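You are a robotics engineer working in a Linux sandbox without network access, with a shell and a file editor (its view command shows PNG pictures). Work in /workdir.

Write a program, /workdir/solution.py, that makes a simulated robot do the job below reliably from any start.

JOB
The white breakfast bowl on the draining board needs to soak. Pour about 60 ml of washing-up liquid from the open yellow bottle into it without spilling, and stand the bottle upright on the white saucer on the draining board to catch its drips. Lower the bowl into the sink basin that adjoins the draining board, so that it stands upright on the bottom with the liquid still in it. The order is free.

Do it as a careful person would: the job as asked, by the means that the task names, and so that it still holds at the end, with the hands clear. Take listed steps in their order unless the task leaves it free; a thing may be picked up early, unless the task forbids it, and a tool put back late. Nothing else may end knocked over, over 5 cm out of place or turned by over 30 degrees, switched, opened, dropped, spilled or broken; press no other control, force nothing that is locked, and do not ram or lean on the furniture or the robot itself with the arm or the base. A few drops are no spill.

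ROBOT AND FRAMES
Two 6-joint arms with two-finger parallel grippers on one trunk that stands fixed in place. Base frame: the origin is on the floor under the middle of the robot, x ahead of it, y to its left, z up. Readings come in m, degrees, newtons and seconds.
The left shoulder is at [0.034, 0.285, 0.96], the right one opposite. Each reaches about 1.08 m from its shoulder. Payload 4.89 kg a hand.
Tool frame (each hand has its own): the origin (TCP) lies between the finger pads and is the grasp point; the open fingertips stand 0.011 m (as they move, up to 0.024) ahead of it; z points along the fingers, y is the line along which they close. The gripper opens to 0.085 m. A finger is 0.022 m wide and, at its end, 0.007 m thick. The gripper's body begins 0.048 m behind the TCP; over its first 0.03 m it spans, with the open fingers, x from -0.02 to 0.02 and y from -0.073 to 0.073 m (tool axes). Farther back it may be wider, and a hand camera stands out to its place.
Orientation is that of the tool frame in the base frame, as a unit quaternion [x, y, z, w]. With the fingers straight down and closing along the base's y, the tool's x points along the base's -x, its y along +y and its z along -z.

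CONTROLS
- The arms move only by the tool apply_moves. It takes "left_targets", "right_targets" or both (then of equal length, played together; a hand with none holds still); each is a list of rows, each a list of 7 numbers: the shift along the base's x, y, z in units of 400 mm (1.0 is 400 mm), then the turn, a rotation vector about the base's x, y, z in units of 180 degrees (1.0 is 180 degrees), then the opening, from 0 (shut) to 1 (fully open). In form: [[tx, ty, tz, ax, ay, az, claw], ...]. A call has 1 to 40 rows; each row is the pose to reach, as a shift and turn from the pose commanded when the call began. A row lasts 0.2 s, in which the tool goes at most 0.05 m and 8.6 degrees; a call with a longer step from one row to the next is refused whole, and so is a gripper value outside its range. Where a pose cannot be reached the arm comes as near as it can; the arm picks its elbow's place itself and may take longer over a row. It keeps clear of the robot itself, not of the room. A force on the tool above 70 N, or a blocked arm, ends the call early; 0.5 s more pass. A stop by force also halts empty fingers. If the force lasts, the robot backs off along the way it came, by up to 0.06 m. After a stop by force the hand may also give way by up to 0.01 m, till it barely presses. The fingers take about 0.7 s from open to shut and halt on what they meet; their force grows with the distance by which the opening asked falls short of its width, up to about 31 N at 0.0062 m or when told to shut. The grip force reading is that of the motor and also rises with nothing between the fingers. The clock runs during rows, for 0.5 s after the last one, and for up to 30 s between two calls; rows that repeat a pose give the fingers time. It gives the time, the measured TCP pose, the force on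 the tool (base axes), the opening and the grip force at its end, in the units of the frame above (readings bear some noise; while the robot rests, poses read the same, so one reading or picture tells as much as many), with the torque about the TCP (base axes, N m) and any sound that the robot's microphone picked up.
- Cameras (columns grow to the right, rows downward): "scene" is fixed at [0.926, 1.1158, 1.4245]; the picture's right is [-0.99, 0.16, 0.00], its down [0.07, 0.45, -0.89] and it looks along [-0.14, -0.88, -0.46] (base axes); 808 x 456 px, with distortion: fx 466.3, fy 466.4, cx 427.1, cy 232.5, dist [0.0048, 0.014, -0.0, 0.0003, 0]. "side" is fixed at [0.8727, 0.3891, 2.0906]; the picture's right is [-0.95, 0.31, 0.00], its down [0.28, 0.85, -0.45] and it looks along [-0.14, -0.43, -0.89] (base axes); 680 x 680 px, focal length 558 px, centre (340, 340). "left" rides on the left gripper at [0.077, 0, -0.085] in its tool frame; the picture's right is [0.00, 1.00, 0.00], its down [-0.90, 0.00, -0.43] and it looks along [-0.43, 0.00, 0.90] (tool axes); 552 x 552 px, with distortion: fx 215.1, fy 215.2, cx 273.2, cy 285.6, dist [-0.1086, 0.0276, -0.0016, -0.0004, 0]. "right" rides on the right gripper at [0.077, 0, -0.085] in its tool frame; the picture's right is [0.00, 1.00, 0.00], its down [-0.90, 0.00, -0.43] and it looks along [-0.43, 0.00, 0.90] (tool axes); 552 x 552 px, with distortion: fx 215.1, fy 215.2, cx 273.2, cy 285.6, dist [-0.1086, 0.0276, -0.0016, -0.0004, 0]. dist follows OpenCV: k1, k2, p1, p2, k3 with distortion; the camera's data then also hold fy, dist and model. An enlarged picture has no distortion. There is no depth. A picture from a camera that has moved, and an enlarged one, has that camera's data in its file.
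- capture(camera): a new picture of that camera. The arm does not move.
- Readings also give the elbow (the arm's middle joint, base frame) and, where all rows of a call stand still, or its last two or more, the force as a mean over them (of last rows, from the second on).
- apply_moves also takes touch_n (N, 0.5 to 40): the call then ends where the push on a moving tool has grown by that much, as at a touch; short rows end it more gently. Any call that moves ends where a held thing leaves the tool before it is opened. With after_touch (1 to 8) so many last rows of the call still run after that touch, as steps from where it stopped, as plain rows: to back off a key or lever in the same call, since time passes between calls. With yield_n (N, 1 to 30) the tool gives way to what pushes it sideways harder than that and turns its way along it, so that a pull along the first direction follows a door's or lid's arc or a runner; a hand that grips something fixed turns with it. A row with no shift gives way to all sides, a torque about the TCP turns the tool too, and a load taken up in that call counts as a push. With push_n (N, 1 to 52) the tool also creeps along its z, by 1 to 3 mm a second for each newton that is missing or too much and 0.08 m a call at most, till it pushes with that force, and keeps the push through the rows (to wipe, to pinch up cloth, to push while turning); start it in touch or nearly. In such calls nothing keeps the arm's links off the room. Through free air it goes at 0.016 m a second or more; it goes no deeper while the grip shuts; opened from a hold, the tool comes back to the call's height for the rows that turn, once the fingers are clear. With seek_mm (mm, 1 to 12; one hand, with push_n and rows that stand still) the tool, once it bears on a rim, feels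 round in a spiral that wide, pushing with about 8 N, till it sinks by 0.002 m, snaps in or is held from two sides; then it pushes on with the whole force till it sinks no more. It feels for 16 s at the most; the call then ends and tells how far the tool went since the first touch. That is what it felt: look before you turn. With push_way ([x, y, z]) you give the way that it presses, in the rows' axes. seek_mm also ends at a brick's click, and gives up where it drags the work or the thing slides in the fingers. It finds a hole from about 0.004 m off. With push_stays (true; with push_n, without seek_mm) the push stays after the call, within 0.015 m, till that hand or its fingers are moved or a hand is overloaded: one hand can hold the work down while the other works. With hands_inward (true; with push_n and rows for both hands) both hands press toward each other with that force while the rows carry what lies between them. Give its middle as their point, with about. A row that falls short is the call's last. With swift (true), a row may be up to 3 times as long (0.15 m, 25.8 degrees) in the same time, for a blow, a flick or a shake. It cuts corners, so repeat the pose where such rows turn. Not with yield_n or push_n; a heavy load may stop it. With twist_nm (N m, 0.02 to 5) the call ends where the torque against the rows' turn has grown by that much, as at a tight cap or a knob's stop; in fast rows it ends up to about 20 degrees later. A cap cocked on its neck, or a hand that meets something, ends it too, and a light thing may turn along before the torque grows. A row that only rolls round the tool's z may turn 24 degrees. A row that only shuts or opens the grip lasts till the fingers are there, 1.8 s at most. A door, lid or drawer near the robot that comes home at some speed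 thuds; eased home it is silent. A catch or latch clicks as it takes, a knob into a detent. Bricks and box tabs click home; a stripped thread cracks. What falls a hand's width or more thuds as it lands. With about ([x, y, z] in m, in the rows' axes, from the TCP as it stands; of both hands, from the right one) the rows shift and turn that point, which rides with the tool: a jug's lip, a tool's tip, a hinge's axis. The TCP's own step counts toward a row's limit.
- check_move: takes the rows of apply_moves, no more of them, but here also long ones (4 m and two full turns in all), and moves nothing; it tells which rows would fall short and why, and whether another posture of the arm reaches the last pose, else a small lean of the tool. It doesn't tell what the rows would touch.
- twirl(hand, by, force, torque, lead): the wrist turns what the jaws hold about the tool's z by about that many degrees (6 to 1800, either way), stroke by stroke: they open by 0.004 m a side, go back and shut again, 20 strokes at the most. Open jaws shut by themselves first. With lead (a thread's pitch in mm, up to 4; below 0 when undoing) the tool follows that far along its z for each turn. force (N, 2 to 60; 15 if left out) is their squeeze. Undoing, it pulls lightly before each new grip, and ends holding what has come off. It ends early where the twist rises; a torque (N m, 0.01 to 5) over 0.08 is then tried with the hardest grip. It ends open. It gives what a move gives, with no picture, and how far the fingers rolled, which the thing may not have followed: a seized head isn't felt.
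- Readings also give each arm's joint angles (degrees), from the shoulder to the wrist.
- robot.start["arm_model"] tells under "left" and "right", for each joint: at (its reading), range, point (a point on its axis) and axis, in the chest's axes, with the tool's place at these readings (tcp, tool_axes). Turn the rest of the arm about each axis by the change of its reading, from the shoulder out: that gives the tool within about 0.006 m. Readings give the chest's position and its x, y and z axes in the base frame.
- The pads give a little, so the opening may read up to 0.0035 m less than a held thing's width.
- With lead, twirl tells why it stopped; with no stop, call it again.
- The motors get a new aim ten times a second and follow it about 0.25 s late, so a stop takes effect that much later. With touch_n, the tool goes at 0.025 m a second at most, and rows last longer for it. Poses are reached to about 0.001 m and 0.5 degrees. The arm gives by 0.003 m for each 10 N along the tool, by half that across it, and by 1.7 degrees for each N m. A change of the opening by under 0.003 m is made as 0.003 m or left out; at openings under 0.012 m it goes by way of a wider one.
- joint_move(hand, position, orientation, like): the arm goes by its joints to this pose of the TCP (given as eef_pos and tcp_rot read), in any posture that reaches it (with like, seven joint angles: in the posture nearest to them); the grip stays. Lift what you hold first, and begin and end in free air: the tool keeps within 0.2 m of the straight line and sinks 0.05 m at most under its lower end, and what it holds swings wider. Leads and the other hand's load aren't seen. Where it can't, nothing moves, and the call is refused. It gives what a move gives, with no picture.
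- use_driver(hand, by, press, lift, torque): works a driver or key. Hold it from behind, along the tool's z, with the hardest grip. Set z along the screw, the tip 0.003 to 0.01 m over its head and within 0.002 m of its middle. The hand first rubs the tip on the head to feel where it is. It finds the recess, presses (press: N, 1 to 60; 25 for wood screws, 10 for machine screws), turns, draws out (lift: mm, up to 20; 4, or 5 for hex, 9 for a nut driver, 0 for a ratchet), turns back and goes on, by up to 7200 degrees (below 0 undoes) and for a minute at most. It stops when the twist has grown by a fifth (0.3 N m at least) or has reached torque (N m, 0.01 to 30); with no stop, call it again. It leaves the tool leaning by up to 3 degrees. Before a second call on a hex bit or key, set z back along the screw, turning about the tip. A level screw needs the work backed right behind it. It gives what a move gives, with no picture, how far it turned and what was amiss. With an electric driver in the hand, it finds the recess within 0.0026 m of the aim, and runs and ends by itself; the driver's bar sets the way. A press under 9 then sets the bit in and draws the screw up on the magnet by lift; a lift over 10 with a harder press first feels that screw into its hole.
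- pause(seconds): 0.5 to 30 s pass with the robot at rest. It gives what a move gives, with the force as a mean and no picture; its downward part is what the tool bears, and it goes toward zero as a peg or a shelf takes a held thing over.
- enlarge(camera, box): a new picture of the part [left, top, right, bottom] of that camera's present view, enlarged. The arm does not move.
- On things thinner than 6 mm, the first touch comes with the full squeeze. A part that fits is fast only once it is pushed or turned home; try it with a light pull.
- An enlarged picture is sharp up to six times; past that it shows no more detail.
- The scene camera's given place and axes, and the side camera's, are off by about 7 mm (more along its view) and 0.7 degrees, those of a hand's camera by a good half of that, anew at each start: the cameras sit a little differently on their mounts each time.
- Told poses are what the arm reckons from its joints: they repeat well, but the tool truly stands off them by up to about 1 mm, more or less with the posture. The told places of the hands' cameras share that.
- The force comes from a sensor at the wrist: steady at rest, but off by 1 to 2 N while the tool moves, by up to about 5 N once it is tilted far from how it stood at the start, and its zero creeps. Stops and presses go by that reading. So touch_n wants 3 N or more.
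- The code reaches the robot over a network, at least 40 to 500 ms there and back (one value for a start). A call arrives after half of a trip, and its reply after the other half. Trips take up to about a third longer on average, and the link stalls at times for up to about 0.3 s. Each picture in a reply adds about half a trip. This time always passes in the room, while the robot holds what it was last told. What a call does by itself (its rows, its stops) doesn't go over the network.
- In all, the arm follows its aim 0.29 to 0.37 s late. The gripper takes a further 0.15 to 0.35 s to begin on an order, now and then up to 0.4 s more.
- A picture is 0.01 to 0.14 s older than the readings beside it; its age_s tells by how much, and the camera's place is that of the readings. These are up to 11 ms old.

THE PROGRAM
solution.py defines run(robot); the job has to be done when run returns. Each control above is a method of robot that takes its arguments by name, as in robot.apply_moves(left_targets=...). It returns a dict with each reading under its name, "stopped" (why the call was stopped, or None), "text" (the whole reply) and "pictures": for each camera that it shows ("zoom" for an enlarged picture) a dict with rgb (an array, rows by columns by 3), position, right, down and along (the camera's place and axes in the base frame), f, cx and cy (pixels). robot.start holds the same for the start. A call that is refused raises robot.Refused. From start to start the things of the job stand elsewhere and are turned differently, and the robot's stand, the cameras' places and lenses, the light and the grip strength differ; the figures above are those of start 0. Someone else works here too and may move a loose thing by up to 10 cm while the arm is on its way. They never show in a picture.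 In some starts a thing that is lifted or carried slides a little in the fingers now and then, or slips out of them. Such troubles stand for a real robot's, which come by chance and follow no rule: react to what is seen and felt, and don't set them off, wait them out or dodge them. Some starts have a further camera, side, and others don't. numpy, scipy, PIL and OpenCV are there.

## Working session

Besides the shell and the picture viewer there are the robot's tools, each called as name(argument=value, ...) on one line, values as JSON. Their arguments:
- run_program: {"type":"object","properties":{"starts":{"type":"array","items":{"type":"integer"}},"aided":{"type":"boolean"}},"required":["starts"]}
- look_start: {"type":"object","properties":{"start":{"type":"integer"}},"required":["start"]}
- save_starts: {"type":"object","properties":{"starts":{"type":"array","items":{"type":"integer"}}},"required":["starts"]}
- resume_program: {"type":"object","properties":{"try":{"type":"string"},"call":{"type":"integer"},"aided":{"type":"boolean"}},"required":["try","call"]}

Start 0 reads:
time_s: 0.0
left_eef_pos: [0.5264, 0.1929, 1.1764]
left_tcp_rot: [0.0, 1.0, 0.0, 0.0]
left_ft_force: [0.0, 0.0, 0.0]
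left_ft_torque: [0.0, 0.0, 0.0]
left_opening: 0.0852
left_gripper_force: 0.1
left_joint angles: [11.0, 1.4, 0.0, 83.6, 85.1, 90.0, 11.0]
left_elbow: [0.0689, 0.4109, 1.3851]
right_eef_pos: [0.3913, -0.6275, 1.2427]
right_tcp_rot: [0.0, 1.0, 0.0, 0.0]
right_ft_force: [0.0, 0.0, 0.0]
right_ft_torque: [0.0, 0.0, 0.0]
right_opening: 0.0852
right_gripper_force: 0.0
right_joint angles: [-52.1, -14.7, 0.0, 87.9, 73.1, 90.0, -52.1]
right_elbow: [-0.0011, -0.3301, 1.371]
chest position: [0.0, -0.0002, 0.96]
chest axes: [[1.0, -0.0002, 0.0], [0.0002, 1.0, 0.0], [0.0, 0.0, 1.0]]
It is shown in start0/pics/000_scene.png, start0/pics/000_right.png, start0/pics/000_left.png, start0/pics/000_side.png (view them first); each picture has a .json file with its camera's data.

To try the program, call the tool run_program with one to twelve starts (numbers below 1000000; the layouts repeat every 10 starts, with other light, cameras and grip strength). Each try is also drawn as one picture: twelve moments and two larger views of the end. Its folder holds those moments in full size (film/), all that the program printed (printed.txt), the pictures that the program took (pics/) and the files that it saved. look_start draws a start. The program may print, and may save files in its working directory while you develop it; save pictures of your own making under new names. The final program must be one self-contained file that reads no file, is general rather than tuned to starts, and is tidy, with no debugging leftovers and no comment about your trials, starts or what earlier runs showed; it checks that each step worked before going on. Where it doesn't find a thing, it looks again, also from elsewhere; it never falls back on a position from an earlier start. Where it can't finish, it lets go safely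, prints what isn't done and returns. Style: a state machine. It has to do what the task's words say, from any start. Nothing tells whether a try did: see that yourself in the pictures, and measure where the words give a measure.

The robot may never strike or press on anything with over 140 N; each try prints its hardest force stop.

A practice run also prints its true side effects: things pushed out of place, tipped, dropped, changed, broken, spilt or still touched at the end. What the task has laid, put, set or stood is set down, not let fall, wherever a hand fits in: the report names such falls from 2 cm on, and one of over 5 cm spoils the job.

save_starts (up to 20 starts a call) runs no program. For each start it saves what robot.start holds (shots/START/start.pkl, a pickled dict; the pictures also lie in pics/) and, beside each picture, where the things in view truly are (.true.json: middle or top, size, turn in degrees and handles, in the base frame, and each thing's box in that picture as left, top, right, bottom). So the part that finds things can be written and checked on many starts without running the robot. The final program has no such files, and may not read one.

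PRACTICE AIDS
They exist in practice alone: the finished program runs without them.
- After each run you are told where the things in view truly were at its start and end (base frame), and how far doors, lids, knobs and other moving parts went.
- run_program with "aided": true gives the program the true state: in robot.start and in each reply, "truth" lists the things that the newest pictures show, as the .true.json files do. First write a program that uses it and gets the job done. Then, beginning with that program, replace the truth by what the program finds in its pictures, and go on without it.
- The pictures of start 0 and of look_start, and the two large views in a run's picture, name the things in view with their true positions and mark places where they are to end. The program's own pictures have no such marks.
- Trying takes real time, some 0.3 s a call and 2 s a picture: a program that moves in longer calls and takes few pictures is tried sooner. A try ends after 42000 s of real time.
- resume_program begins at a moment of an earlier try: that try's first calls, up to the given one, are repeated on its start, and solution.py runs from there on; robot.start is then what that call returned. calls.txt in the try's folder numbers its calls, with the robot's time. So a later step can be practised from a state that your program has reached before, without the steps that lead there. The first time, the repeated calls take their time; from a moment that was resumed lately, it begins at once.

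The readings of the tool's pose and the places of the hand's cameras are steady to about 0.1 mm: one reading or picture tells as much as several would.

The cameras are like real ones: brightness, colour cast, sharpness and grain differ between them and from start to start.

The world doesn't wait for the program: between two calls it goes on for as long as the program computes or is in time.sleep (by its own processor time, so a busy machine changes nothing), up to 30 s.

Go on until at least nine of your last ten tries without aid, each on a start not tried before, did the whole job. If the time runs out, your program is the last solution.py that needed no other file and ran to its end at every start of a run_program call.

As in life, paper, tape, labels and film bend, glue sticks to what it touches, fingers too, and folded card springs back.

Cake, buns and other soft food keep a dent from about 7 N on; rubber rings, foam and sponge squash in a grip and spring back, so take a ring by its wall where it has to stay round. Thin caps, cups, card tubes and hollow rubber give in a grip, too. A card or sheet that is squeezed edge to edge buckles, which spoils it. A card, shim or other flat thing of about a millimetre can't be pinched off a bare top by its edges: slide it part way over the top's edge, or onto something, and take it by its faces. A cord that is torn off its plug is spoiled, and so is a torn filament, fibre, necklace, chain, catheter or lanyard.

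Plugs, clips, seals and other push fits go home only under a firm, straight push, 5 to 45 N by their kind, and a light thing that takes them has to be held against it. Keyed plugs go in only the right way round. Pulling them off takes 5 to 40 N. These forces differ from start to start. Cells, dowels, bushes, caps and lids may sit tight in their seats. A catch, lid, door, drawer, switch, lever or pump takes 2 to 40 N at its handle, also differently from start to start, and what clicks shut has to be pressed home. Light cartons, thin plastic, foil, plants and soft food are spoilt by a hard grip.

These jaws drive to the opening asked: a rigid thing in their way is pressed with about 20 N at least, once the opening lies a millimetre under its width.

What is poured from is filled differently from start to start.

```bash
cd /workdir && ls -laR . | head -50 && cat start0/pics/*.json | head -150; nproc; free -g; python3 -c "import numpy, scipy, cv2, PIL; print(numpy.__version__, scipy.__version__, cv2.__version__, PIL.__version__)"; python3 --version
```

```text
.:
total 16
drwxr-xr-x  4 agent agent 4096 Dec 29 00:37 .
drwxr-xr-x 22 root  root  4096 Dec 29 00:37 ..
drwxr-xr-x  2 agent agent 4096 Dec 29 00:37 pics
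drwxr-xr-x  3 agent agent 4096 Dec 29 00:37 start0

./pics:
total 8
drwxr-xr-x 2 agent agent 4096 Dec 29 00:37 .
drwxr-xr-x 4 agent agent 4096 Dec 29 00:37 ..

./start0:
total 12
drwxr-xr-x 3 agent agent 4096 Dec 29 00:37 .
drwxr-xr-x 4 agent agent 4096 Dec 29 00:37 ..
drwxr-xr-x 2 agent agent 4096 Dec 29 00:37 pics

./start0/pics:
total 1964
drwxr-xr-x 2 agent agent   4096 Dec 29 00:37 .
drwxr-xr-x 3 agent agent   4096 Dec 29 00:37 ..
-rw-r--r-- 1 agent agent    272 Jan  1  1970 000_left.json
-rw-r--r-- 1 agent agent 384885 Jan  1  1970 000_left.png
-rw-r--r-- 1 agent agent    278 Jan  1  1970 000_right.json
-rw-r--r-- 1 agent agent 462161 Jan  1  1970 000_right.png
-rw-r--r-- 1 agent agent    271 Jan  1  1970 000_scene.json
-rw-r--r-- 1 agent agent 495658 Jan  1  1970 000_scene.png
-rw-r--r-- 1 agent agent    198 Jan  1  1970 000_side.json
-rw-r--r-- 1 agent agent 637281 Jan  1  1970 000_side.png
{"position": [0.4492, 0.1923, 1.2614], "right": [0.0001, 1.0, -0.0001], "down": [0.903, -0.0, 0.4295], "along": [0.4295, -0.0002, -0.903], "f": 215.1, "cx": 273.2, "cy": 285.6, "fy": 215.2, "dist": [-0.1086, 0.0276, -0.0016, -0.0004, 0], "model": "radial", "age_s": 0.027}{"position": [0.3141, -0.6269, 1.3275], "right": [-0.0003, 1.0, -0.0005], "down": [0.9029, 0.0005, 0.4299], "along": [0.4299, -0.0003, -0.9029], "f": 215.1, "cx": 273.2, "cy": 285.6, "fy": 215.2, "dist": [-0.1086, 0.0276, -0.0016, -0.0004, 0], "model": "radial", "age_s": 0.038}{"position": [0.926, 1.1158, 1.4245], "right": [-0.9875, 0.1578, 0.0], "down": [0.0723, 0.4526, -0.8888], "along": [-0.1403, -0.8776, -0.4584], "f": 466.3, "cx": 427.1, "cy": 232.5, "fy": 466.4, "dist": [0.0048, 0.014, -0.0, 0.0003, 0], "model": "radial", "age_s": 0.092}{"position": [0.8727, 0.3891, 2.0906], "right": [-0.9491, 0.3149, 0.0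], "down": [0.2809, 0.8468, -0.4516], "along": [-0.1422, -0.4287, -0.8922], "f": 557.7, "cx": 340.0, "cy": 340.0, "age_s": 0.046}2
               total        used        free      shared  buff/cache   available
Mem:               3           0           3           0           0           3
Swap:              0           0           0
2.3.5 1.16.1 4.12.0 12.3.0
Python 3.13.15
```

View /workdir/start0/pics/000_scene.png

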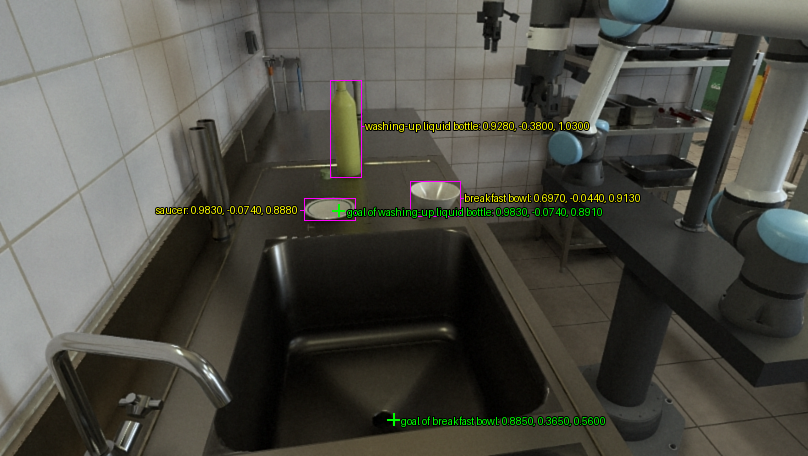

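View /workdir/start0/pics/000_side.png

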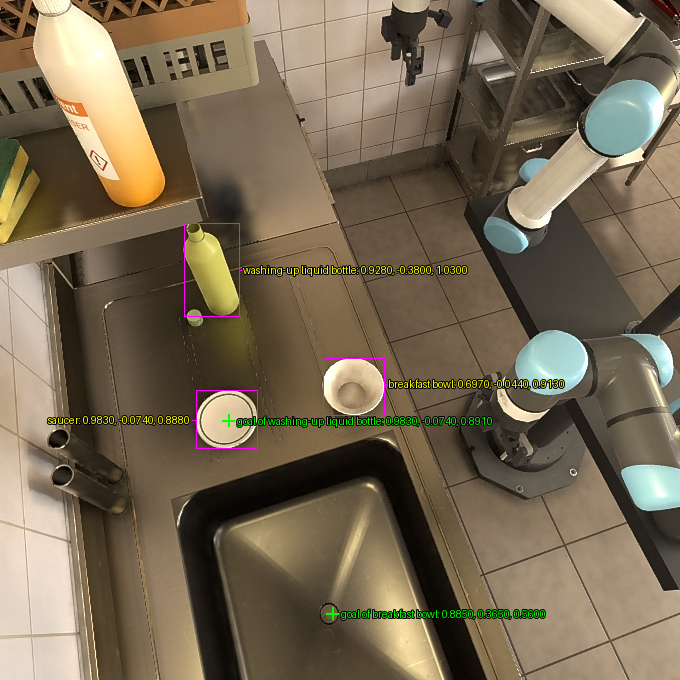

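View /workdir/start0/pics/000_left.png

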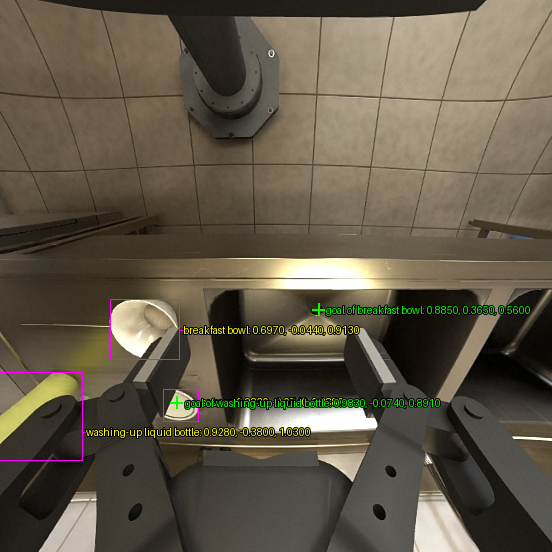

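View /workdir/start0/pics/000_right.png

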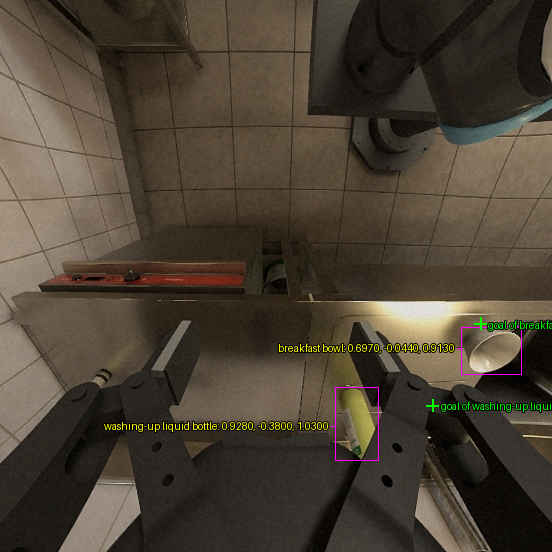

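save_starts(starts=[0,1,2,3,4,5,6,7,8,9,10,11,12,13,14,15,16,17,18,19])

```text
shots/0: start.pkl, pics/000_scene.true.json, pics/000_right.true.json, pics/000_left.true.json, pics/000_side.true.json
shots/1: start.pkl, pics/000_scene.true.json, pics/000_right.true.json, pics/000_left.true.json, pics/000_side.true.json
shots/2: start.pkl, pics/000_scene.true.json, pics/000_right.true.json, pics/000_left.true.json, pics/000_side.true.json
shots/3: start.pkl, pics/000_scene.true.json, pics/000_right.true.json, pics/000_left.true.json, pics/000_side.true.json
shots/4: start.pkl, pics/000_scene.true.json, pics/000_right.true.json, pics/000_left.true.json, pics/000_side.true.json
shots/5: start.pkl, pics/000_scene.true.json, pics/000_right.true.json, pics/000_left.true.json, pics/000_side.true.json
shots/6: start.pkl, pics/000_scene.true.json, pics/000_right.true.json, pics/000_left.true.json, pics/000_side.true.json
shots/7: start.pkl, pics/000_scene.true.json, pics/000_right.true.json, pics/000_left.true.json, pics/000_side.true.json
shots/8: start.pkl, pics/000_scene.true.json, pics/000_right.true.json, pics/000_left.true.json, pics/000_side.true.json
shots/9: start.pkl, pics/000_scene.true.json, pics/000_right.true.json, pics/000_left.true.json, pics/000_side.true.json
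shots/10: start.pkl, pics/000_scene.true.json, pics/000_right.true.json, pics/000_left.true.json, pics/000_side.true.json
shots/11: start.pkl, pics/000_scene.true.json, pics/000_right.true.json, pics/000_left.true.json, pics/000_side.true.json
shots/12: start.pkl, pics/000_scene.true.json, pics/000_right.true.json, pics/000_left.true.json, pics/000_side.true.json
shots/13: start.pkl, pics/000_scene.true.json, pics/000_right.true.json, pics/000_left.true.json, pics/000_side.true.json
shots/14: start.pkl, pics/000_scene.true.json, pics/000_right.true.json, pics/000_left.true.json, pics/000_side.true.json
shots/15: start.pkl, pics/000_scene.true.json, pics/000_right.true.json, pics/000_left.true.json, pics/000_side.true.json
shots/16: start.pkl, pics/000_scene.true.json, pics/000_right.true.json, pics/000_left.true.json, pics/000_side.true.json
shots/17: start.pkl, pics/000_scene.true.json, pics/000_right.true.json, pics/000_left.true.json, pics/000_side.true.json
shots/18: start.pkl, pics/000_scene.true.json, pics/000_right.true.json, pics/000_left.true.json, pics/000_side.true.json
shots/19: start.pkl, pics/000_scene.true.json, pics/000_right.true.json, pics/000_left.true.json, pics/000_side.true.json
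```

```bash
cd /workdir && ls -R shots/0; cat shots/0/pics/000_scene.true.json; echo; python3 -c "
import pickle, numpy as np
np.set_printoptions(precision=4, suppress=True)
s=pickle.load(open('shots/0/start.pkl','rb'))
for k,v in s.items():
    if k=='pictures':
        for c,p in v.items():
            print(c,{a:(b if a!='rgb' else b.shape) for a,b in p.items()})
    else: print(k,':',v)
"
python3 - <<'E'
import json,pickle
for i in range(20):
    s=pickle.load(open(f'/workdir/shots/{i}/start.pkl','rb'))
    print(i, list(s['pictures'].keys()), s['left_eef_pos'], s['right_eef_pos'], s['pictures']['scene']['position'])
    t=json.load(open(f'/workdir/shots/{i}/pics/000_scene.true.json'))
    for o in (t if isinstance(t,list) else t.get('things',t)):
        print('    ',o)
E
```

```text
shots/0:
pics
start.pkl

shots/0/pics:
000_left.json
000_left.png
000_left.true.json
000_right.json
000_right.png
000_right.true.json
000_scene.json
000_scene.png
000_scene.true.json
000_side.json
000_side.png
000_side.true.json
{"time_s": 0.0, "things": [{"name": "washing-up liquid bottle", "centre": [0.928, -0.38, 1.03], "size": [0.078, 0.078, 0.298], "yaw": 13.0, "tilt": 1, "foot_top_z": [0.879, 1.18], "box": [330, 80, 361, 177]}, {"name": "breakfast bowl", "centre": [0.697, -0.044, 0.913], "size": [0.136, 0.129, 0.064], "yaw": -72.0, "tilt": 2, "foot_top_z": [0.878, 0.948], "box": [410, 181, 460, 216]}, {"name": "saucer", "centre": [0.983, -0.074, 0.888], "size": [0.136, 0.136, 0.016], "yaw": -105.0, "tilt": 0, "foot_top_z": [0.88, 0.896], "box": [304, 198, 355, 220]}, {"name": "right sink bowl", "top": [0.885, 0.365, 0.56], "size": [0.54, 0.43], "yaw": -90.0}]}
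stopped : None
text : time_s: 0.0
left_eef_pos: [0.5264, 0.1929, 1.1764]
left_tcp_rot: [0.0, 1.0, 0.0, 0.0]
left_ft_force: [0.0, 0.0, 0.0]
left_ft_torque: [0.0, 0.0, 0.0]
left_opening: 0.0852
left_gripper_force: 0.1
left_joint angles: [11.0, 1.4, 0.0, 83.6, 85.1, 90.0, 11.0]
left_elbow: [0.0689, 0.4109, 1.3851]
right_eef_pos: [0.3913, -0.6275, 1.2427]
right_tcp_rot: [0.0, 1.0, 0.0, 0.0]
right_ft_force: [0.0, 0.0, 0.0]
right_ft_torque: [0.0, 0.0, 0.0]
right_opening: 0.0852
right_gripper_force: 0.0
right_joint angles: [-52.1, -14.7, 0.0, 87.9, 73.1, 90.0, -52.1]
right_elbow: [-0.0011, -0.3301, 1.371]
chest position: [0.0, -0.0002, 0.96]
chest axes: [[1.0, -0.0002, 0.0], [0.0002, 1.0, 0.0], [0.0, 0.0, 1.0]]
time_s : 0.0
left_eef_pos : [0.5264, 0.1929, 1.1764]
left_tcp_rot : [0.0, 1.0, 0.0, 0.0]
left_ft_force : [0.0, 0.0, 0.0]
left_ft_torque : [0.0, 0.0, 0.0]
left_opening : 0.0852
left_gripper_force : 0.1
left_joint angles : [11.0, 1.4, 0.0, 83.6, 85.1, 90.0, 11.0]
left_elbow : [0.0689, 0.4109, 1.3851]
right_eef_pos : [0.3913, -0.6275, 1.2427]
right_tcp_rot : [0.0, 1.0, 0.0, 0.0]
right_ft_force : [0.0, 0.0, 0.0]
right_ft_torque : [0.0, 0.0, 0.0]
right_opening : 0.0852
right_gripper_force : 0.0
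right_joint angles : [-52.1, -14.7, 0.0, 87.9, 73.1, 90.0, -52.1]
right_elbow : [-0.0011, -0.3301, 1.371]
chest position : [0.0, -0.0002, 0.96]
chest axes : [[1.0, -0.0002, 0.0], [0.0002, 1.0, 0.0], [0.0, 0.0, 1.0]]
scene {'position': array([0.926 , 1.1158, 1.4245]), 'right': array([-0.9875,  0.1578,  0.    ]), 'down': array([ 0.0723,  0.4526, -0.8888]), 'along': array([-0.1403, -0.8776, -0.4584]), 'f': 466.3, 'cx': 427.1, 'cy': 232.5, 'fy': 466.4, 'dist': array([ 0.0048,  0.014 , -0.    ,  0.0003,  0.    ]), 'model': 'radial', 'age_s': 0.092, 'rgb': (456, 808, 3)}
right {'position': array([ 0.3141, -0.6269,  1.3275]), 'right': array([-0.0003,  1.    , -0.0005]), 'down': array([0.9029, 0.0005, 0.4299]), 'along': array([ 0.4299, -0.0003, -0.9029]), 'f': 215.1, 'cx': 273.2, 'cy': 285.6, 'fy': 215.2, 'dist': array([-0.1086,  0.0276, -0.0016, -0.0004,  0.    ]), 'model': 'radial', 'age_s': 0.038, 'rgb': (552, 552, 3)}
left {'position': array([0.4492, 0.1923, 1.2614]), 'right': array([ 0.0001,  1.    , -0.0001]), 'down': array([ 0.903 , -0.    ,  0.4295]), 'along': array([ 0.4295, -0.0002, -0.903 ]), 'f': 215.1, 'cx': 273.2, 'cy': 285.6, 'fy': 215.2, 'dist': array([-0.1086,  0.0276, -0.0016, -0.0004,  0.    ]), 'model': 'radial', 'age_s': 0.027, 'rgb': (552, 552, 3)}
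side {'position': array([0.8727, 0.3891, 2.0906]), 'right': array([-0.9491,  0.3149,  0.    ]), 'down': array([ 0.2809,  0.8468, -0.4516]), 'along': array([-0.1422, -0.4287, -0.8922]), 'f': 557.7, 'cx': 340.0, 'cy': 340.0, 'age_s': 0.046, 'rgb': (680, 680, 3)}
arm_model : {'left': {'at': [11.0, 1.43, 0.0, 83.64, 85.06, 90.0, 10.98], 'range': [[-170.0, 170.0], [-95.0, 112.0], [0.0, 0.0], [2.0, 164.0], [-66.0, 273.0], [-170.0, 170.0], [-175.0, 175.0]], 'point': [[0.06, 0.42, 0.0], [0.0337, 0.2845, 0.0], [0.0337, 0.2845, 0.0], [0.0691, 0.4111, 0.4249], [0.4524, 0.3366, 0.4586], [0.4282, 0.2119, 0.4586], [0.5264, 0.1929, 0.3586]], 'axis': [[0.0, 0.0, -1.0], [0.1908, 0.9816, 0.0], [0.0, 0.0, 0.0], [0.1908, 0.9816, 0.0], [-0.1908, -0.9816, 0.0], [0.9816, -0.1908, -0.0001], [0.0001, -0.0001, 1.0]], 'slides': [False, False, False, False, False, False, False], 'tcp': [0.5263, 0.1929, 0.2165], 'tool_axes': [[-1.0, 0.0003, 0.0001], [0.0003, 1.0, 0.0001], [-0.0001, 0.0001, -1.0]]}, 'right': {'at': [-52.13, -14.73, 0.0, 87.87, 73.14, 90.0, -52.14], 'range': [[-170.0, 170.0], [-95.0, 112.0], [0.0, 0.0], [2.0, 164.0], [-66.0, 273.0], [-170.0, 170.0], [-175.0, 175.0]], 'point': [[0.06, -0.42, 0.0], [0.1689, -0.3353, 0.0], [0.1689, -0.3353, 0.0], [-0.0008, -0.3304, 0.411], [0.2295, -0.6266, 0.5247], [0.3298, -0.5486, 0.5247], [0.3911, -0.6276, 0.4247]], 'axis': [[0.0, 0.0, 1.0], [0.7894, 0.6138, 0.0], [0.0, 0.0, 0.0], [0.7894, 0.6138, 0.0], [-0.7894, -0.6138, 0.0], [-0.6138, 0.7894, -0.0001], [0.0, -0.0001, -1.0]], 'slides': [False, False, False, False, False, False, False], 'tcp': [0.3911, -0.6276, 0.2827], 'tool_axes': [[-1.0, -0.0001, 0.0], [-0.0001, 1.0, -0.0001], [0.0, -0.0001, -1.0]]}}
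0 ['scene', 'right', 'left', 'side'] [0.5264, 0.1929, 1.1764] [0.3913, -0.6275, 1.2427] [0.926  1.1158 1.4245]
     {'name': 'washing-up liquid bottle', 'centre': [0.928, -0.38, 1.03], 'size': [0.078, 0.078, 0.298], 'yaw': 13.0, 'tilt': 1, 'foot_top_z': [0.879, 1.18], 'box': [330, 80, 361, 177]}
     {'name': 'breakfast bowl', 'centre': [0.697, -0.044, 0.913], 'size': [0.136, 0.129, 0.064], 'yaw': -72.0, 'tilt': 2, 'foot_top_z': [0.878, 0.948], 'box': [410, 181, 460, 216]}
     {'name': 'saucer', 'centre': [0.983, -0.074, 0.888], 'size': [0.136, 0.136, 0.016], 'yaw': -105.0, 'tilt': 0, 'foot_top_z': [0.88, 0.896], 'box': [304, 198, 355, 220]}
     {'name': 'right sink bowl', 'top': [0.885, 0.365, 0.56], 'size': [0.54, 0.43], 'yaw': -90.0}
1 ['scene', 'right', 'left', 'side'] [0.3739, 0.1042, 1.2789] [0.3733, -0.6392, 1.1805] [ 0.6376 -0.2272  2.1207]
     {'name': 'washing-up liquid bottle', 'centre': [0.701, -0.257, 1.03], 'size': [0.078, 0.078, 0.298], 'yaw': 79.0, 'tilt': 3, 'foot_top_z': [0.879, 1.181], 'box': [447, 345, 495, 395]}
     {'name': 'breakfast bowl', 'centre': [0.733, -0.097, 0.914], 'size': [0.136, 0.129, 0.064], 'yaw': 25.0, 'tilt': 0, 'foot_top_z': [0.882, 0.946], 'box': [437, 244, 509, 316]}
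     {'name': 'saucer', 'centre': [0.999, -0.219, 0.89], 'size': [0.136, 0.136, 0.016], 'yaw': 104.0, 'tilt': 3, 'foot_top_z': [0.878, 0.902], 'box': [580, 294, 652, 366]}
     {'name': 'right sink bowl', 'top': [0.885, 0.365, 0.56], 'size': [0.54, 0.43], 'yaw': -90.0}
2 ['scene', 'right', 'left', 'side'] [0.4457, 0.1629, 1.2433] [0.4809, -0.2879, 1.2499] [ 0.8426 -0.3032  2.265 ]
     {'name': 'washing-up liquid bottle', 'centre': [0.791, -0.27, 1.029], 'size': [0.078, 0.078, 0.298], 'yaw': -5.0, 'tilt': 0, 'foot_top_z': [0.88, 1.178], 'box': [387, 352, 430, 399]}
     {'name': 'breakfast bowl', 'centre': [0.726, -0.137, 0.914], 'size': [0.136, 0.129, 0.064], 'yaw': 4.0, 'tilt': 4, 'foot_top_z': [0.878, 0.95], 'box': [379, 274, 444, 338]}
     {'name': 'saucer', 'centre': [0.942, -0.116, 0.888], 'size': [0.136, 0.136, 0.016], 'yaw': -172.0, 'tilt': 0, 'foot_top_z': [0.88, 0.896], 'box': [475, 315, 539, 369]}
     {'name': 'right sink bowl', 'top': [0.885, 0.365, 0.56], 'size': [0.54, 0.43], 'yaw': -90.0}
3 ['scene', 'right', 'left', 'side'] [0.5247, 0.1984, 1.1767] [0.3583, -0.6549, 1.2217] [ 0.6987 -0.2192  2.1355]
     {'name': 'washing-up liquid bottle', 'centre': [0.911, -0.429, 1.031], 'size': [0.078, 0.078, 0.298], 'yaw': 170.0, 'tilt': 4, 'foot_top_z': [0.879, 1.183], 'box': [486, 91, 540, 153]}
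     {'name': 'breakfast bowl', 'centre': [0.724, -0.108, 0.914], 'size': [0.136, 0.129, 0.064], 'yaw': -58.0, 'tilt': 4, 'foot_top_z': [0.877, 0.951], 'box': [340, 183, 398, 241]}
     {'name': 'saucer', 'centre': [0.997, -0.202, 0.89], 'size': [0.136, 0.136, 0.016], 'yaw': 82.0, 'tilt': 2, 'foot_top_z': [0.878, 0.901], 'box': [381, 70, 437, 126]}
     {'name': 'right sink bowl', 'top': [0.885, 0.315, 0.56], 'size': [0.54, 0.43], 'yaw': -90.0}
4 ['scene', 'right', 'left', 'side'] [0.3657, 0.1292, 1.2558] [0.4151, -0.2286, 1.2738] [ 0.7608 -0.1965  2.291 ]
     {'name': 'washing-up liquid bottle', 'centre': [0.784, -0.221, 1.029], 'size': [0.078, 0.078, 0.298], 'yaw': 53.0, 'tilt': 0, 'foot_top_z': [0.88, 1.178], 'box': [427, 329, 469, 372]}
     {'name': 'breakfast bowl', 'centre': [0.787, -0.012, 0.912], 'size': [0.136, 0.129, 0.064], 'yaw': -143.0, 'tilt': 0, 'foot_top_z': [0.88, 0.944], 'box': [452, 225, 516, 288]}
     {'name': 'saucer', 'centre': [0.989, -0.165, 0.889], 'size': [0.136, 0.136, 0.016], 'yaw': 53.0, 'tilt': 2, 'foot_top_z': [0.878, 0.901], 'box': [513, 326, 577, 385]}
     {'name': 'right sink bowl', 'top': [0.885, 0.365, 0.56], 'size': [0.54, 0.43], 'yaw': -90.0}
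5 ['scene', 'right', 'left', 'side'] [0.4963, 0.2608, 1.1777] [0.4079, -0.6025, 1.1831] [0.4445 1.1368 1.3548]
     {'name': 'washing-up liquid bottle', 'centre': [0.761, -0.262, 1.031], 'size': [0.078, 0.078, 0.298], 'yaw': -53.0, 'tilt': 6, 'foot_top_z': [0.877, 1.185], 'box': [418, 86, 451, 189]}
     {'name': 'breakfast bowl', 'centre': [0.683, -0.033, 0.912], 'size': [0.136, 0.129, 0.064], 'yaw': -30.0, 'tilt': 0, 'foot_top_z': [0.88, 0.944], 'box': [417, 186, 470, 222]}
     {'name': 'saucer', 'centre': [0.96, 0.036, 0.888], 'size': [0.136, 0.136, 0.016], 'yaw': -125.0, 'tilt': 0, 'foot_top_z': [0.88, 0.896], 'box': [306, 202, 360, 222]}
     {'name': 'right sink bowl', 'top': [0.885, 0.415, 0.56], 'size': [0.54, 0.43], 'yaw': -90.0}
6 ['scene', 'right', 'left', 'side'] [0.3654, 0.131, 1.2571] [0.4382, -0.1829, 1.2446] [ 0.6863 -0.3768  2.2644]
     {'name': 'washing-up liquid bottle', 'centre': [0.697, -0.336, 1.03], 'size': [0.078, 0.078, 0.298], 'yaw': -38.0, 'tilt': 2, 'foot_top_z': [0.879, 1.18], 'box': [409, 349, 452, 393]}
     {'name': 'breakfast bowl', 'centre': [0.739, -0.029, 0.914], 'size': [0.136, 0.129, 0.064], 'yaw': 104.0, 'tilt': 0, 'foot_top_z': [0.882, 0.946], 'box': [401, 196, 463, 257]}
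     {'name': 'saucer', 'centre': [0.973, -0.075, 0.888], 'size': [0.136, 0.136, 0.016], 'yaw': 63.0, 'tilt': 0, 'foot_top_z': [0.88, 0.896], 'box': [508, 209, 565, 268]}
     {'name': 'right sink bowl', 'top': [0.885, 0.365, 0.56], 'size': [0.54, 0.43], 'yaw': -90.0}
7 ['scene', 'right', 'left', 'side'] [0.3763, 0.095, 1.2275] [0.4271, -0.2056, 1.2639] [0.9496 0.2642 1.9941]
     {'name': 'washing-up liquid bottle', 'centre': [0.783, -0.403, 1.029], 'size': [0.078, 0.078, 0.298], 'yaw': 96.0, 'tilt': 1, 'foot_top_z': [0.88, 1.179], 'box': [313, 112, 359, 188]}
     {'name': 'breakfast bowl', 'centre': [0.774, -0.119, 0.913], 'size': [0.136, 0.129, 0.064], 'yaw': -141.0, 'tilt': 2, 'foot_top_z': [0.878, 0.949], 'box': [375, 215, 425, 262]}
     {'name': 'saucer', 'centre': [1.009, -0.137, 0.89], 'size': [0.136, 0.136, 0.016], 'yaw': -34.0, 'tilt': 3, 'foot_top_z': [0.877, 0.903], 'box': [303, 264, 353, 313]}
     {'name': 'right sink bowl', 'top': [0.885, 0.365, 0.56], 'size': [0.54, 0.43], 'yaw': -90.0}
8 ['scene', 'right', 'left', 'side'] [0.4584, 0.1221, 1.2141] [0.4803, -0.2886, 1.2364] [1.0616 0.2814 1.9711]
     {'name': 'washing-up liquid bottle', 'centre': [0.697, -0.326, 1.03], 'size': [0.078, 0.078, 0.298], 'yaw': -161.0, 'tilt': 1, 'foot_top_z': [0.88, 1.18], 'box': [349, 107, 385, 192]}
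     {'name': 'breakfast bowl', 'centre': [0.761, -0.09, 0.914], 'size': [0.136, 0.129, 0.064], 'yaw': 80.0, 'tilt': 3, 'foot_top_z': [0.878, 0.95], 'box': [384, 215, 435, 263]}
     {'name': 'saucer', 'centre': [1.064, -0.105, 0.89], 'size': [0.136, 0.136, 0.016], 'yaw': -50.0, 'tilt': 2, 'foot_top_z': [0.877, 0.902], 'box': [291, 291, 344, 345]}
     {'name': 'right sink bowl', 'top': [0.885, 0.365, 0.56], 'size': [0.54, 0.43], 'yaw': -90.0}
9 ['scene', 'right', 'left', 'side'] [0.4564, 0.1284, 1.185] [0.3433, -0.6797, 1.1966] [0.8644 1.0935 1.3538]
     {'name': 'washing-up liquid bottle', 'centre': [0.761, -0.462, 1.031], 'size': [0.078, 0.078, 0.298], 'yaw': -145.0, 'tilt': 4, 'foot_top_z': [0.879, 1.183], 'box': [378, 86, 408, 182]}
     {'name': 'breakfast bowl', 'centre': [0.706, -0.264, 0.913], 'size': [0.136, 0.129, 0.064], 'yaw': 115.0, 'tilt': 2, 'foot_top_z': [0.878, 0.949], 'box': [394, 171, 441, 202]}
     {'name': 'saucer', 'centre': [0.954, -0.194, 0.888], 'size': [0.136, 0.136, 0.016], 'yaw': 45.0, 'tilt': 0, 'foot_top_z': [0.88, 0.896], 'box': [306, 197, 356, 216]}
     {'name': 'right sink bowl', 'top': [0.885, 0.315, 0.56], 'size': [0.54, 0.43], 'yaw': -90.0}
10 ['scene', 'right', 'left', 'side'] [0.4323, 0.195, 1.2403] [0.5328, -0.2921, 1.1798] [0.5587 0.3187 1.982 ]
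     {'name': 'washing-up liquid bottle', 'centre': [0.928, -0.38, 1.03], 'size': [0.078, 0.078, 0.298], 'yaw': 13.0, 'tilt': 1, 'foot_top_z': [0.879, 1.18], 'box': [397, 80, 429, 169]}
     {'name': 'breakfast bowl', 'centre': [0.697, -0.044, 0.913], 'size': [0.136, 0.129, 0.064], 'yaw': -72.0, 'tilt': 2, 'foot_top_z': [0.878, 0.948], 'box': [411, 251, 466, 303]}
     {'name': 'saucer', 'centre': [0.983, -0.074, 0.888], 'size': [0.136, 0.136, 0.016], 'yaw': -105.0, 'tilt': 0, 'foot_top_z': [0.88, 0.896], 'box': [323, 209, 372, 253]}
     {'name': 'right sink bowl', 'top': [0.885, 0.365, 0.56], 'size': [0.54, 0.43], 'yaw': -90.0}
11 ['scene', 'right', 'left', 'side'] [0.4622, 0.1093, 1.1796] [0.404, -0.2486, 1.2713] [1.0436 0.0884 1.9688]
     {'name': 'washing-up liquid bottle', 'centre': [0.701, -0.257, 1.03], 'size': [0.078, 0.078, 0.298], 'yaw': 79.0, 'tilt': 3, 'foot_top_z': [0.879, 1.181], 'box': [339, 171, 383, 252]}
     {'name': 'breakfast bowl', 'centre': [0.733, -0.097, 0.914], 'size': [0.136, 0.129, 0.064], 'yaw': 25.0, 'tilt': 0, 'foot_top_z': [0.882, 0.946], 'box': [390, 237, 445, 289]}
     {'name': 'saucer', 'centre': [0.999, -0.219, 0.89], 'size': [0.136, 0.136, 0.016], 'yaw': 104.0, 'tilt': 3, 'foot_top_z': [0.878, 0.902], 'box': [295, 316, 353, 374]}
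     {'name': 'right sink bowl', 'top': [0.885, 0.365, 0.56], 'size': [0.54, 0.43], 'yaw': -90.0}
12 ['scene', 'right', 'left', 'side'] [0.4429, 0.1684, 1.2532] [0.5456, -0.2834, 1.182] [0.3174 1.0219 1.3232]
     {'name': 'washing-up liquid bottle', 'centre': [0.791, -0.27, 1.029], 'size': [0.078, 0.078, 0.298], 'yaw': -5.0, 'tilt': 0, 'foot_top_z': [0.88, 1.178], 'box': [441, 91, 471, 185]}
     {'name': 'breakfast bowl', 'centre': [0.726, -0.137, 0.914], 'size': [0.136, 0.129, 0.064], 'yaw': 4.0, 'tilt': 4, 'foot_top_z': [0.878, 0.95], 'box': [436, 184, 488, 219]}
     {'name': 'saucer', 'centre': [0.942, -0.116, 0.888], 'size': [0.136, 0.136, 0.016], 'yaw': -172.0, 'tilt': 0, 'foot_top_z': [0.88, 0.896], 'box': [359, 193, 409, 210]}
     {'name': 'right sink bowl', 'top': [0.885, 0.365, 0.56], 'size': [0.54, 0.43], 'yaw': -90.0}
13 ['scene', 'right', 'left', 'side'] [0.3749, 0.1015, 1.2474] [0.4708, -0.3039, 1.205] [0.6714 0.4255 1.9517]
     {'name': 'washing-up liquid bottle', 'centre': [0.911, -0.429, 1.031], 'size': [0.078, 0.078, 0.298], 'yaw': 170.0, 'tilt': 4, 'foot_top_z': [0.879, 1.183], 'box': [321, 81, 365, 166]}
     {'name': 'breakfast bowl', 'centre': [0.724, -0.108, 0.914], 'size': [0.136, 0.129, 0.064], 'yaw': -58.0, 'tilt': 4, 'foot_top_z': [0.877, 0.951], 'box': [381, 215, 431, 259]}
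     {'name': 'saucer', 'centre': [0.997, -0.202, 0.89], 'size': [0.136, 0.136, 0.016], 'yaw': 82.0, 'tilt': 2, 'foot_top_z': [0.878, 0.901], 'box': [290, 197, 338, 237]}
     {'name': 'right sink bowl', 'top': [0.885, 0.315, 0.56], 'size': [0.54, 0.43], 'yaw': -90.0}
14 ['scene', 'right', 'left', 'side'] [0.4267, 0.2074, 1.2772] [0.371, -0.6223, 1.2455] [1.0157 1.1391 1.332 ]
     {'name': 'washing-up liquid bottle', 'centre': [0.784, -0.221, 1.029], 'size': [0.078, 0.078, 0.298], 'yaw': 53.0, 'tilt': 0, 'foot_top_z': [0.88, 1.178], 'box': [362, 94, 393, 200]}
     {'name': 'breakfast bowl', 'centre': [0.787, -0.012, 0.912], 'size': [0.136, 0.129, 0.064], 'yaw': -143.0, 'tilt': 0, 'foot_top_z': [0.88, 0.944], 'box': [366, 194, 420, 230]}
     {'name': 'saucer', 'centre': [0.989, -0.165, 0.889], 'size': [0.136, 0.136, 0.016], 'yaw': 53.0, 'tilt': 2, 'foot_top_z': [0.878, 0.901], 'box': [283, 200, 334, 217]}
     {'name': 'right sink bowl', 'top': [0.885, 0.365, 0.56], 'size': [0.54, 0.43], 'yaw': -90.0}
15 ['scene', 'right', 'left', 'side'] [0.4896, 0.2728, 1.1926] [0.3678, -0.1239, 1.2752] [1.1728 1.0657 1.3381]
     {'name': 'washing-up liquid bottle', 'centre': [0.761, -0.262, 1.031], 'size': [0.078, 0.078, 0.298], 'yaw': -53.0, 'tilt': 6, 'foot_top_z': [0.877, 1.185], 'box': [356, 89, 391, 188]}
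     {'name': 'breakfast bowl', 'centre': [0.683, -0.033, 0.912], 'size': [0.136, 0.129, 0.064], 'yaw': -30.0, 'tilt': 0, 'foot_top_z': [0.88, 0.944], 'box': [402, 177, 449, 209]}
     {'name': 'saucer', 'centre': [0.96, 0.036, 0.888], 'size': [0.136, 0.136, 0.016], 'yaw': -125.0, 'tilt': 0, 'foot_top_z': [0.88, 0.896], 'box': [309, 214, 364, 237]}
     {'name': 'right sink bowl', 'top': [0.885, 0.415, 0.56], 'size': [0.54, 0.43], 'yaw': -90.0}
16 ['scene', 'right', 'left', 'side'] [0.5355, 0.1655, 1.1854] [0.5741, -0.3223, 1.1918] [ 0.6209 -0.3951  2.2553]
     {'name': 'washing-up liquid bottle', 'centre': [0.697, -0.336, 1.03], 'size': [0.078, 0.078, 0.298], 'yaw': -38.0, 'tilt': 2, 'foot_top_z': [0.879, 1.18], 'box': [430, 350, 474, 397]}
     {'name': 'breakfast bowl', 'centre': [0.739, -0.029, 0.914], 'size': [0.136, 0.129, 0.064], 'yaw': 104.0, 'tilt': 0, 'foot_top_z': [0.882, 0.946], 'box': [390, 205, 452, 265]}
     {'name': 'saucer', 'centre': [0.973, -0.075, 0.888], 'size': [0.136, 0.136, 0.016], 'yaw': 63.0, 'tilt': 0, 'foot_top_z': [0.88, 0.896], 'box': [495, 199, 556, 256]}
     {'name': 'right sink bowl', 'top': [0.885, 0.365, 0.56], 'size': [0.54, 0.43], 'yaw': -90.0}
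17 ['scene', 'right', 'left', 'side'] [0.4528, 0.1416, 1.2297] [0.3796, -0.6459, 1.232] [0.3375 1.0532 1.4256]
     {'name': 'washing-up liquid bottle', 'centre': [0.783, -0.403, 1.029], 'size': [0.078, 0.078, 0.298], 'yaw': 96.0, 'tilt': 1, 'foot_top_z': [0.88, 1.179], 'box': [463, 85, 490, 186]}
     {'name': 'breakfast bowl', 'centre': [0.774, -0.119, 0.913], 'size': [0.136, 0.129, 0.064], 'yaw': -141.0, 'tilt': 2, 'foot_top_z': [0.878, 0.949], 'box': [420, 185, 471, 222]}
     {'name': 'saucer', 'centre': [1.009, -0.137, 0.89], 'size': [0.136, 0.136, 0.016], 'yaw': -34.0, 'tilt': 3, 'foot_top_z': [0.877, 0.903], 'box': [347, 186, 395, 206]}
     {'name': 'right sink bowl', 'top': [0.885, 0.365, 0.56], 'size': [0.54, 0.43], 'yaw': -90.0}
18 ['scene', 'right', 'left', 'side'] [0.3662, 0.1283, 1.2805] [0.4363, -0.1868, 1.2269] [ 0.7064 -0.2617  2.2964]
     {'name': 'washing-up liquid bottle', 'centre': [0.697, -0.326, 1.03], 'size': [0.078, 0.078, 0.298], 'yaw': -161.0, 'tilt': 1, 'foot_top_z': [0.88, 1.18], 'box': [394, 353, 437, 401]}
     {'name': 'breakfast bowl', 'centre': [0.761, -0.09, 0.914], 'size': [0.136, 0.129, 0.064], 'yaw': 80.0, 'tilt': 3, 'foot_top_z': [0.878, 0.95], 'box': [414, 228, 477, 292]}
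     {'name': 'saucer', 'centre': [1.064, -0.105, 0.89], 'size': [0.136, 0.136, 0.016], 'yaw': -50.0, 'tilt': 2, 'foot_top_z': [0.877, 0.902], 'box': [551, 235, 612, 282]}
     {'name': 'right sink bowl', 'top': [0.885, 0.365, 0.56], 'size': [0.54, 0.43], 'yaw': -90.0}
19 ['scene', 'right', 'left', 'side'] [0.384, 0.0559, 1.2745] [0.402, -0.2514, 1.269] [ 0.9407 -0.0606  2.0178]
     {'name': 'washing-up liquid bottle', 'centre': [0.761, -0.462, 1.031], 'size': [0.078, 0.078, 0.298], 'yaw': -145.0, 'tilt': 4, 'foot_top_z': [0.879, 1.183], 'box': [253, 185, 325, 248]}
     {'name': 'breakfast bowl', 'centre': [0.706, -0.264, 0.913], 'size': [0.136, 0.129, 0.064], 'yaw': 115.0, 'tilt': 2, 'foot_top_z': [0.878, 0.949], 'box': [357, 211, 416, 267]}
     {'name': 'saucer', 'centre': [0.954, -0.194, 0.888], 'size': [0.136, 0.136, 0.016], 'yaw': 45.0, 'tilt': 0, 'foot_top_z': [0.88, 0.896], 'box': [341, 323, 401, 385]}
     {'name': 'right sink bowl', 'top': [0.885, 0.315, 0.56], 'size': [0.54, 0.43], 'yaw': -90.0}
```

```bash
cd /workdir && mkdir -p dev view && cat > dev/montage.py <<'E'
import sys, numpy as np, cv2
def montage(files, out, cols=3, w=600, labels=None):
    ims=[]
    for i,f in enumerate(files):
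        im=cv2.imread(f) if isinstance(f,str) else f
        h=int(im.shape[0]*w/im.shape[1]); im=cv2.resize(im,(w,h),interpolation=cv2.INTER_AREA if w<im.shape[1] else cv2.INTER_CUBIC)
        lab=labels[i] if labels else (f[-32:] if isinstance(f,str) else str(i))
        cv2.putText(im,lab,(4,14),0,0.45,(0,255,255),1)
        ims.append(im)
    H=max(i.shape[0] for i in ims)
    ims=[np.vstack([i,np.zeros((H-i.shape[0],w,3),np.uint8)]) for i in ims]
    while len(ims)%cols: ims.append(np.zeros_like(ims[0]))
    cv2.imwrite(out,np.vstack([np.hstack(ims[i:i+cols]) for i in range(0,len(ims),cols)]))
if __name__=='__main__':
    montage(sys.argv[4:],sys.argv[1],int(sys.argv[2]),int(sys.argv[3]))
E
python3 dev/montage.py view/scene_a.png 3 660 shots/{0,1,2,3,4,5,6,7,8,9,10,11}/pics/000_scene.png
python3 dev/montage.py view/side_a.png 4 480 shots/{0,1,2,3,4,5,6,7,8,9,10,11}/pics/000_side.png
```

```text
(no output)
```

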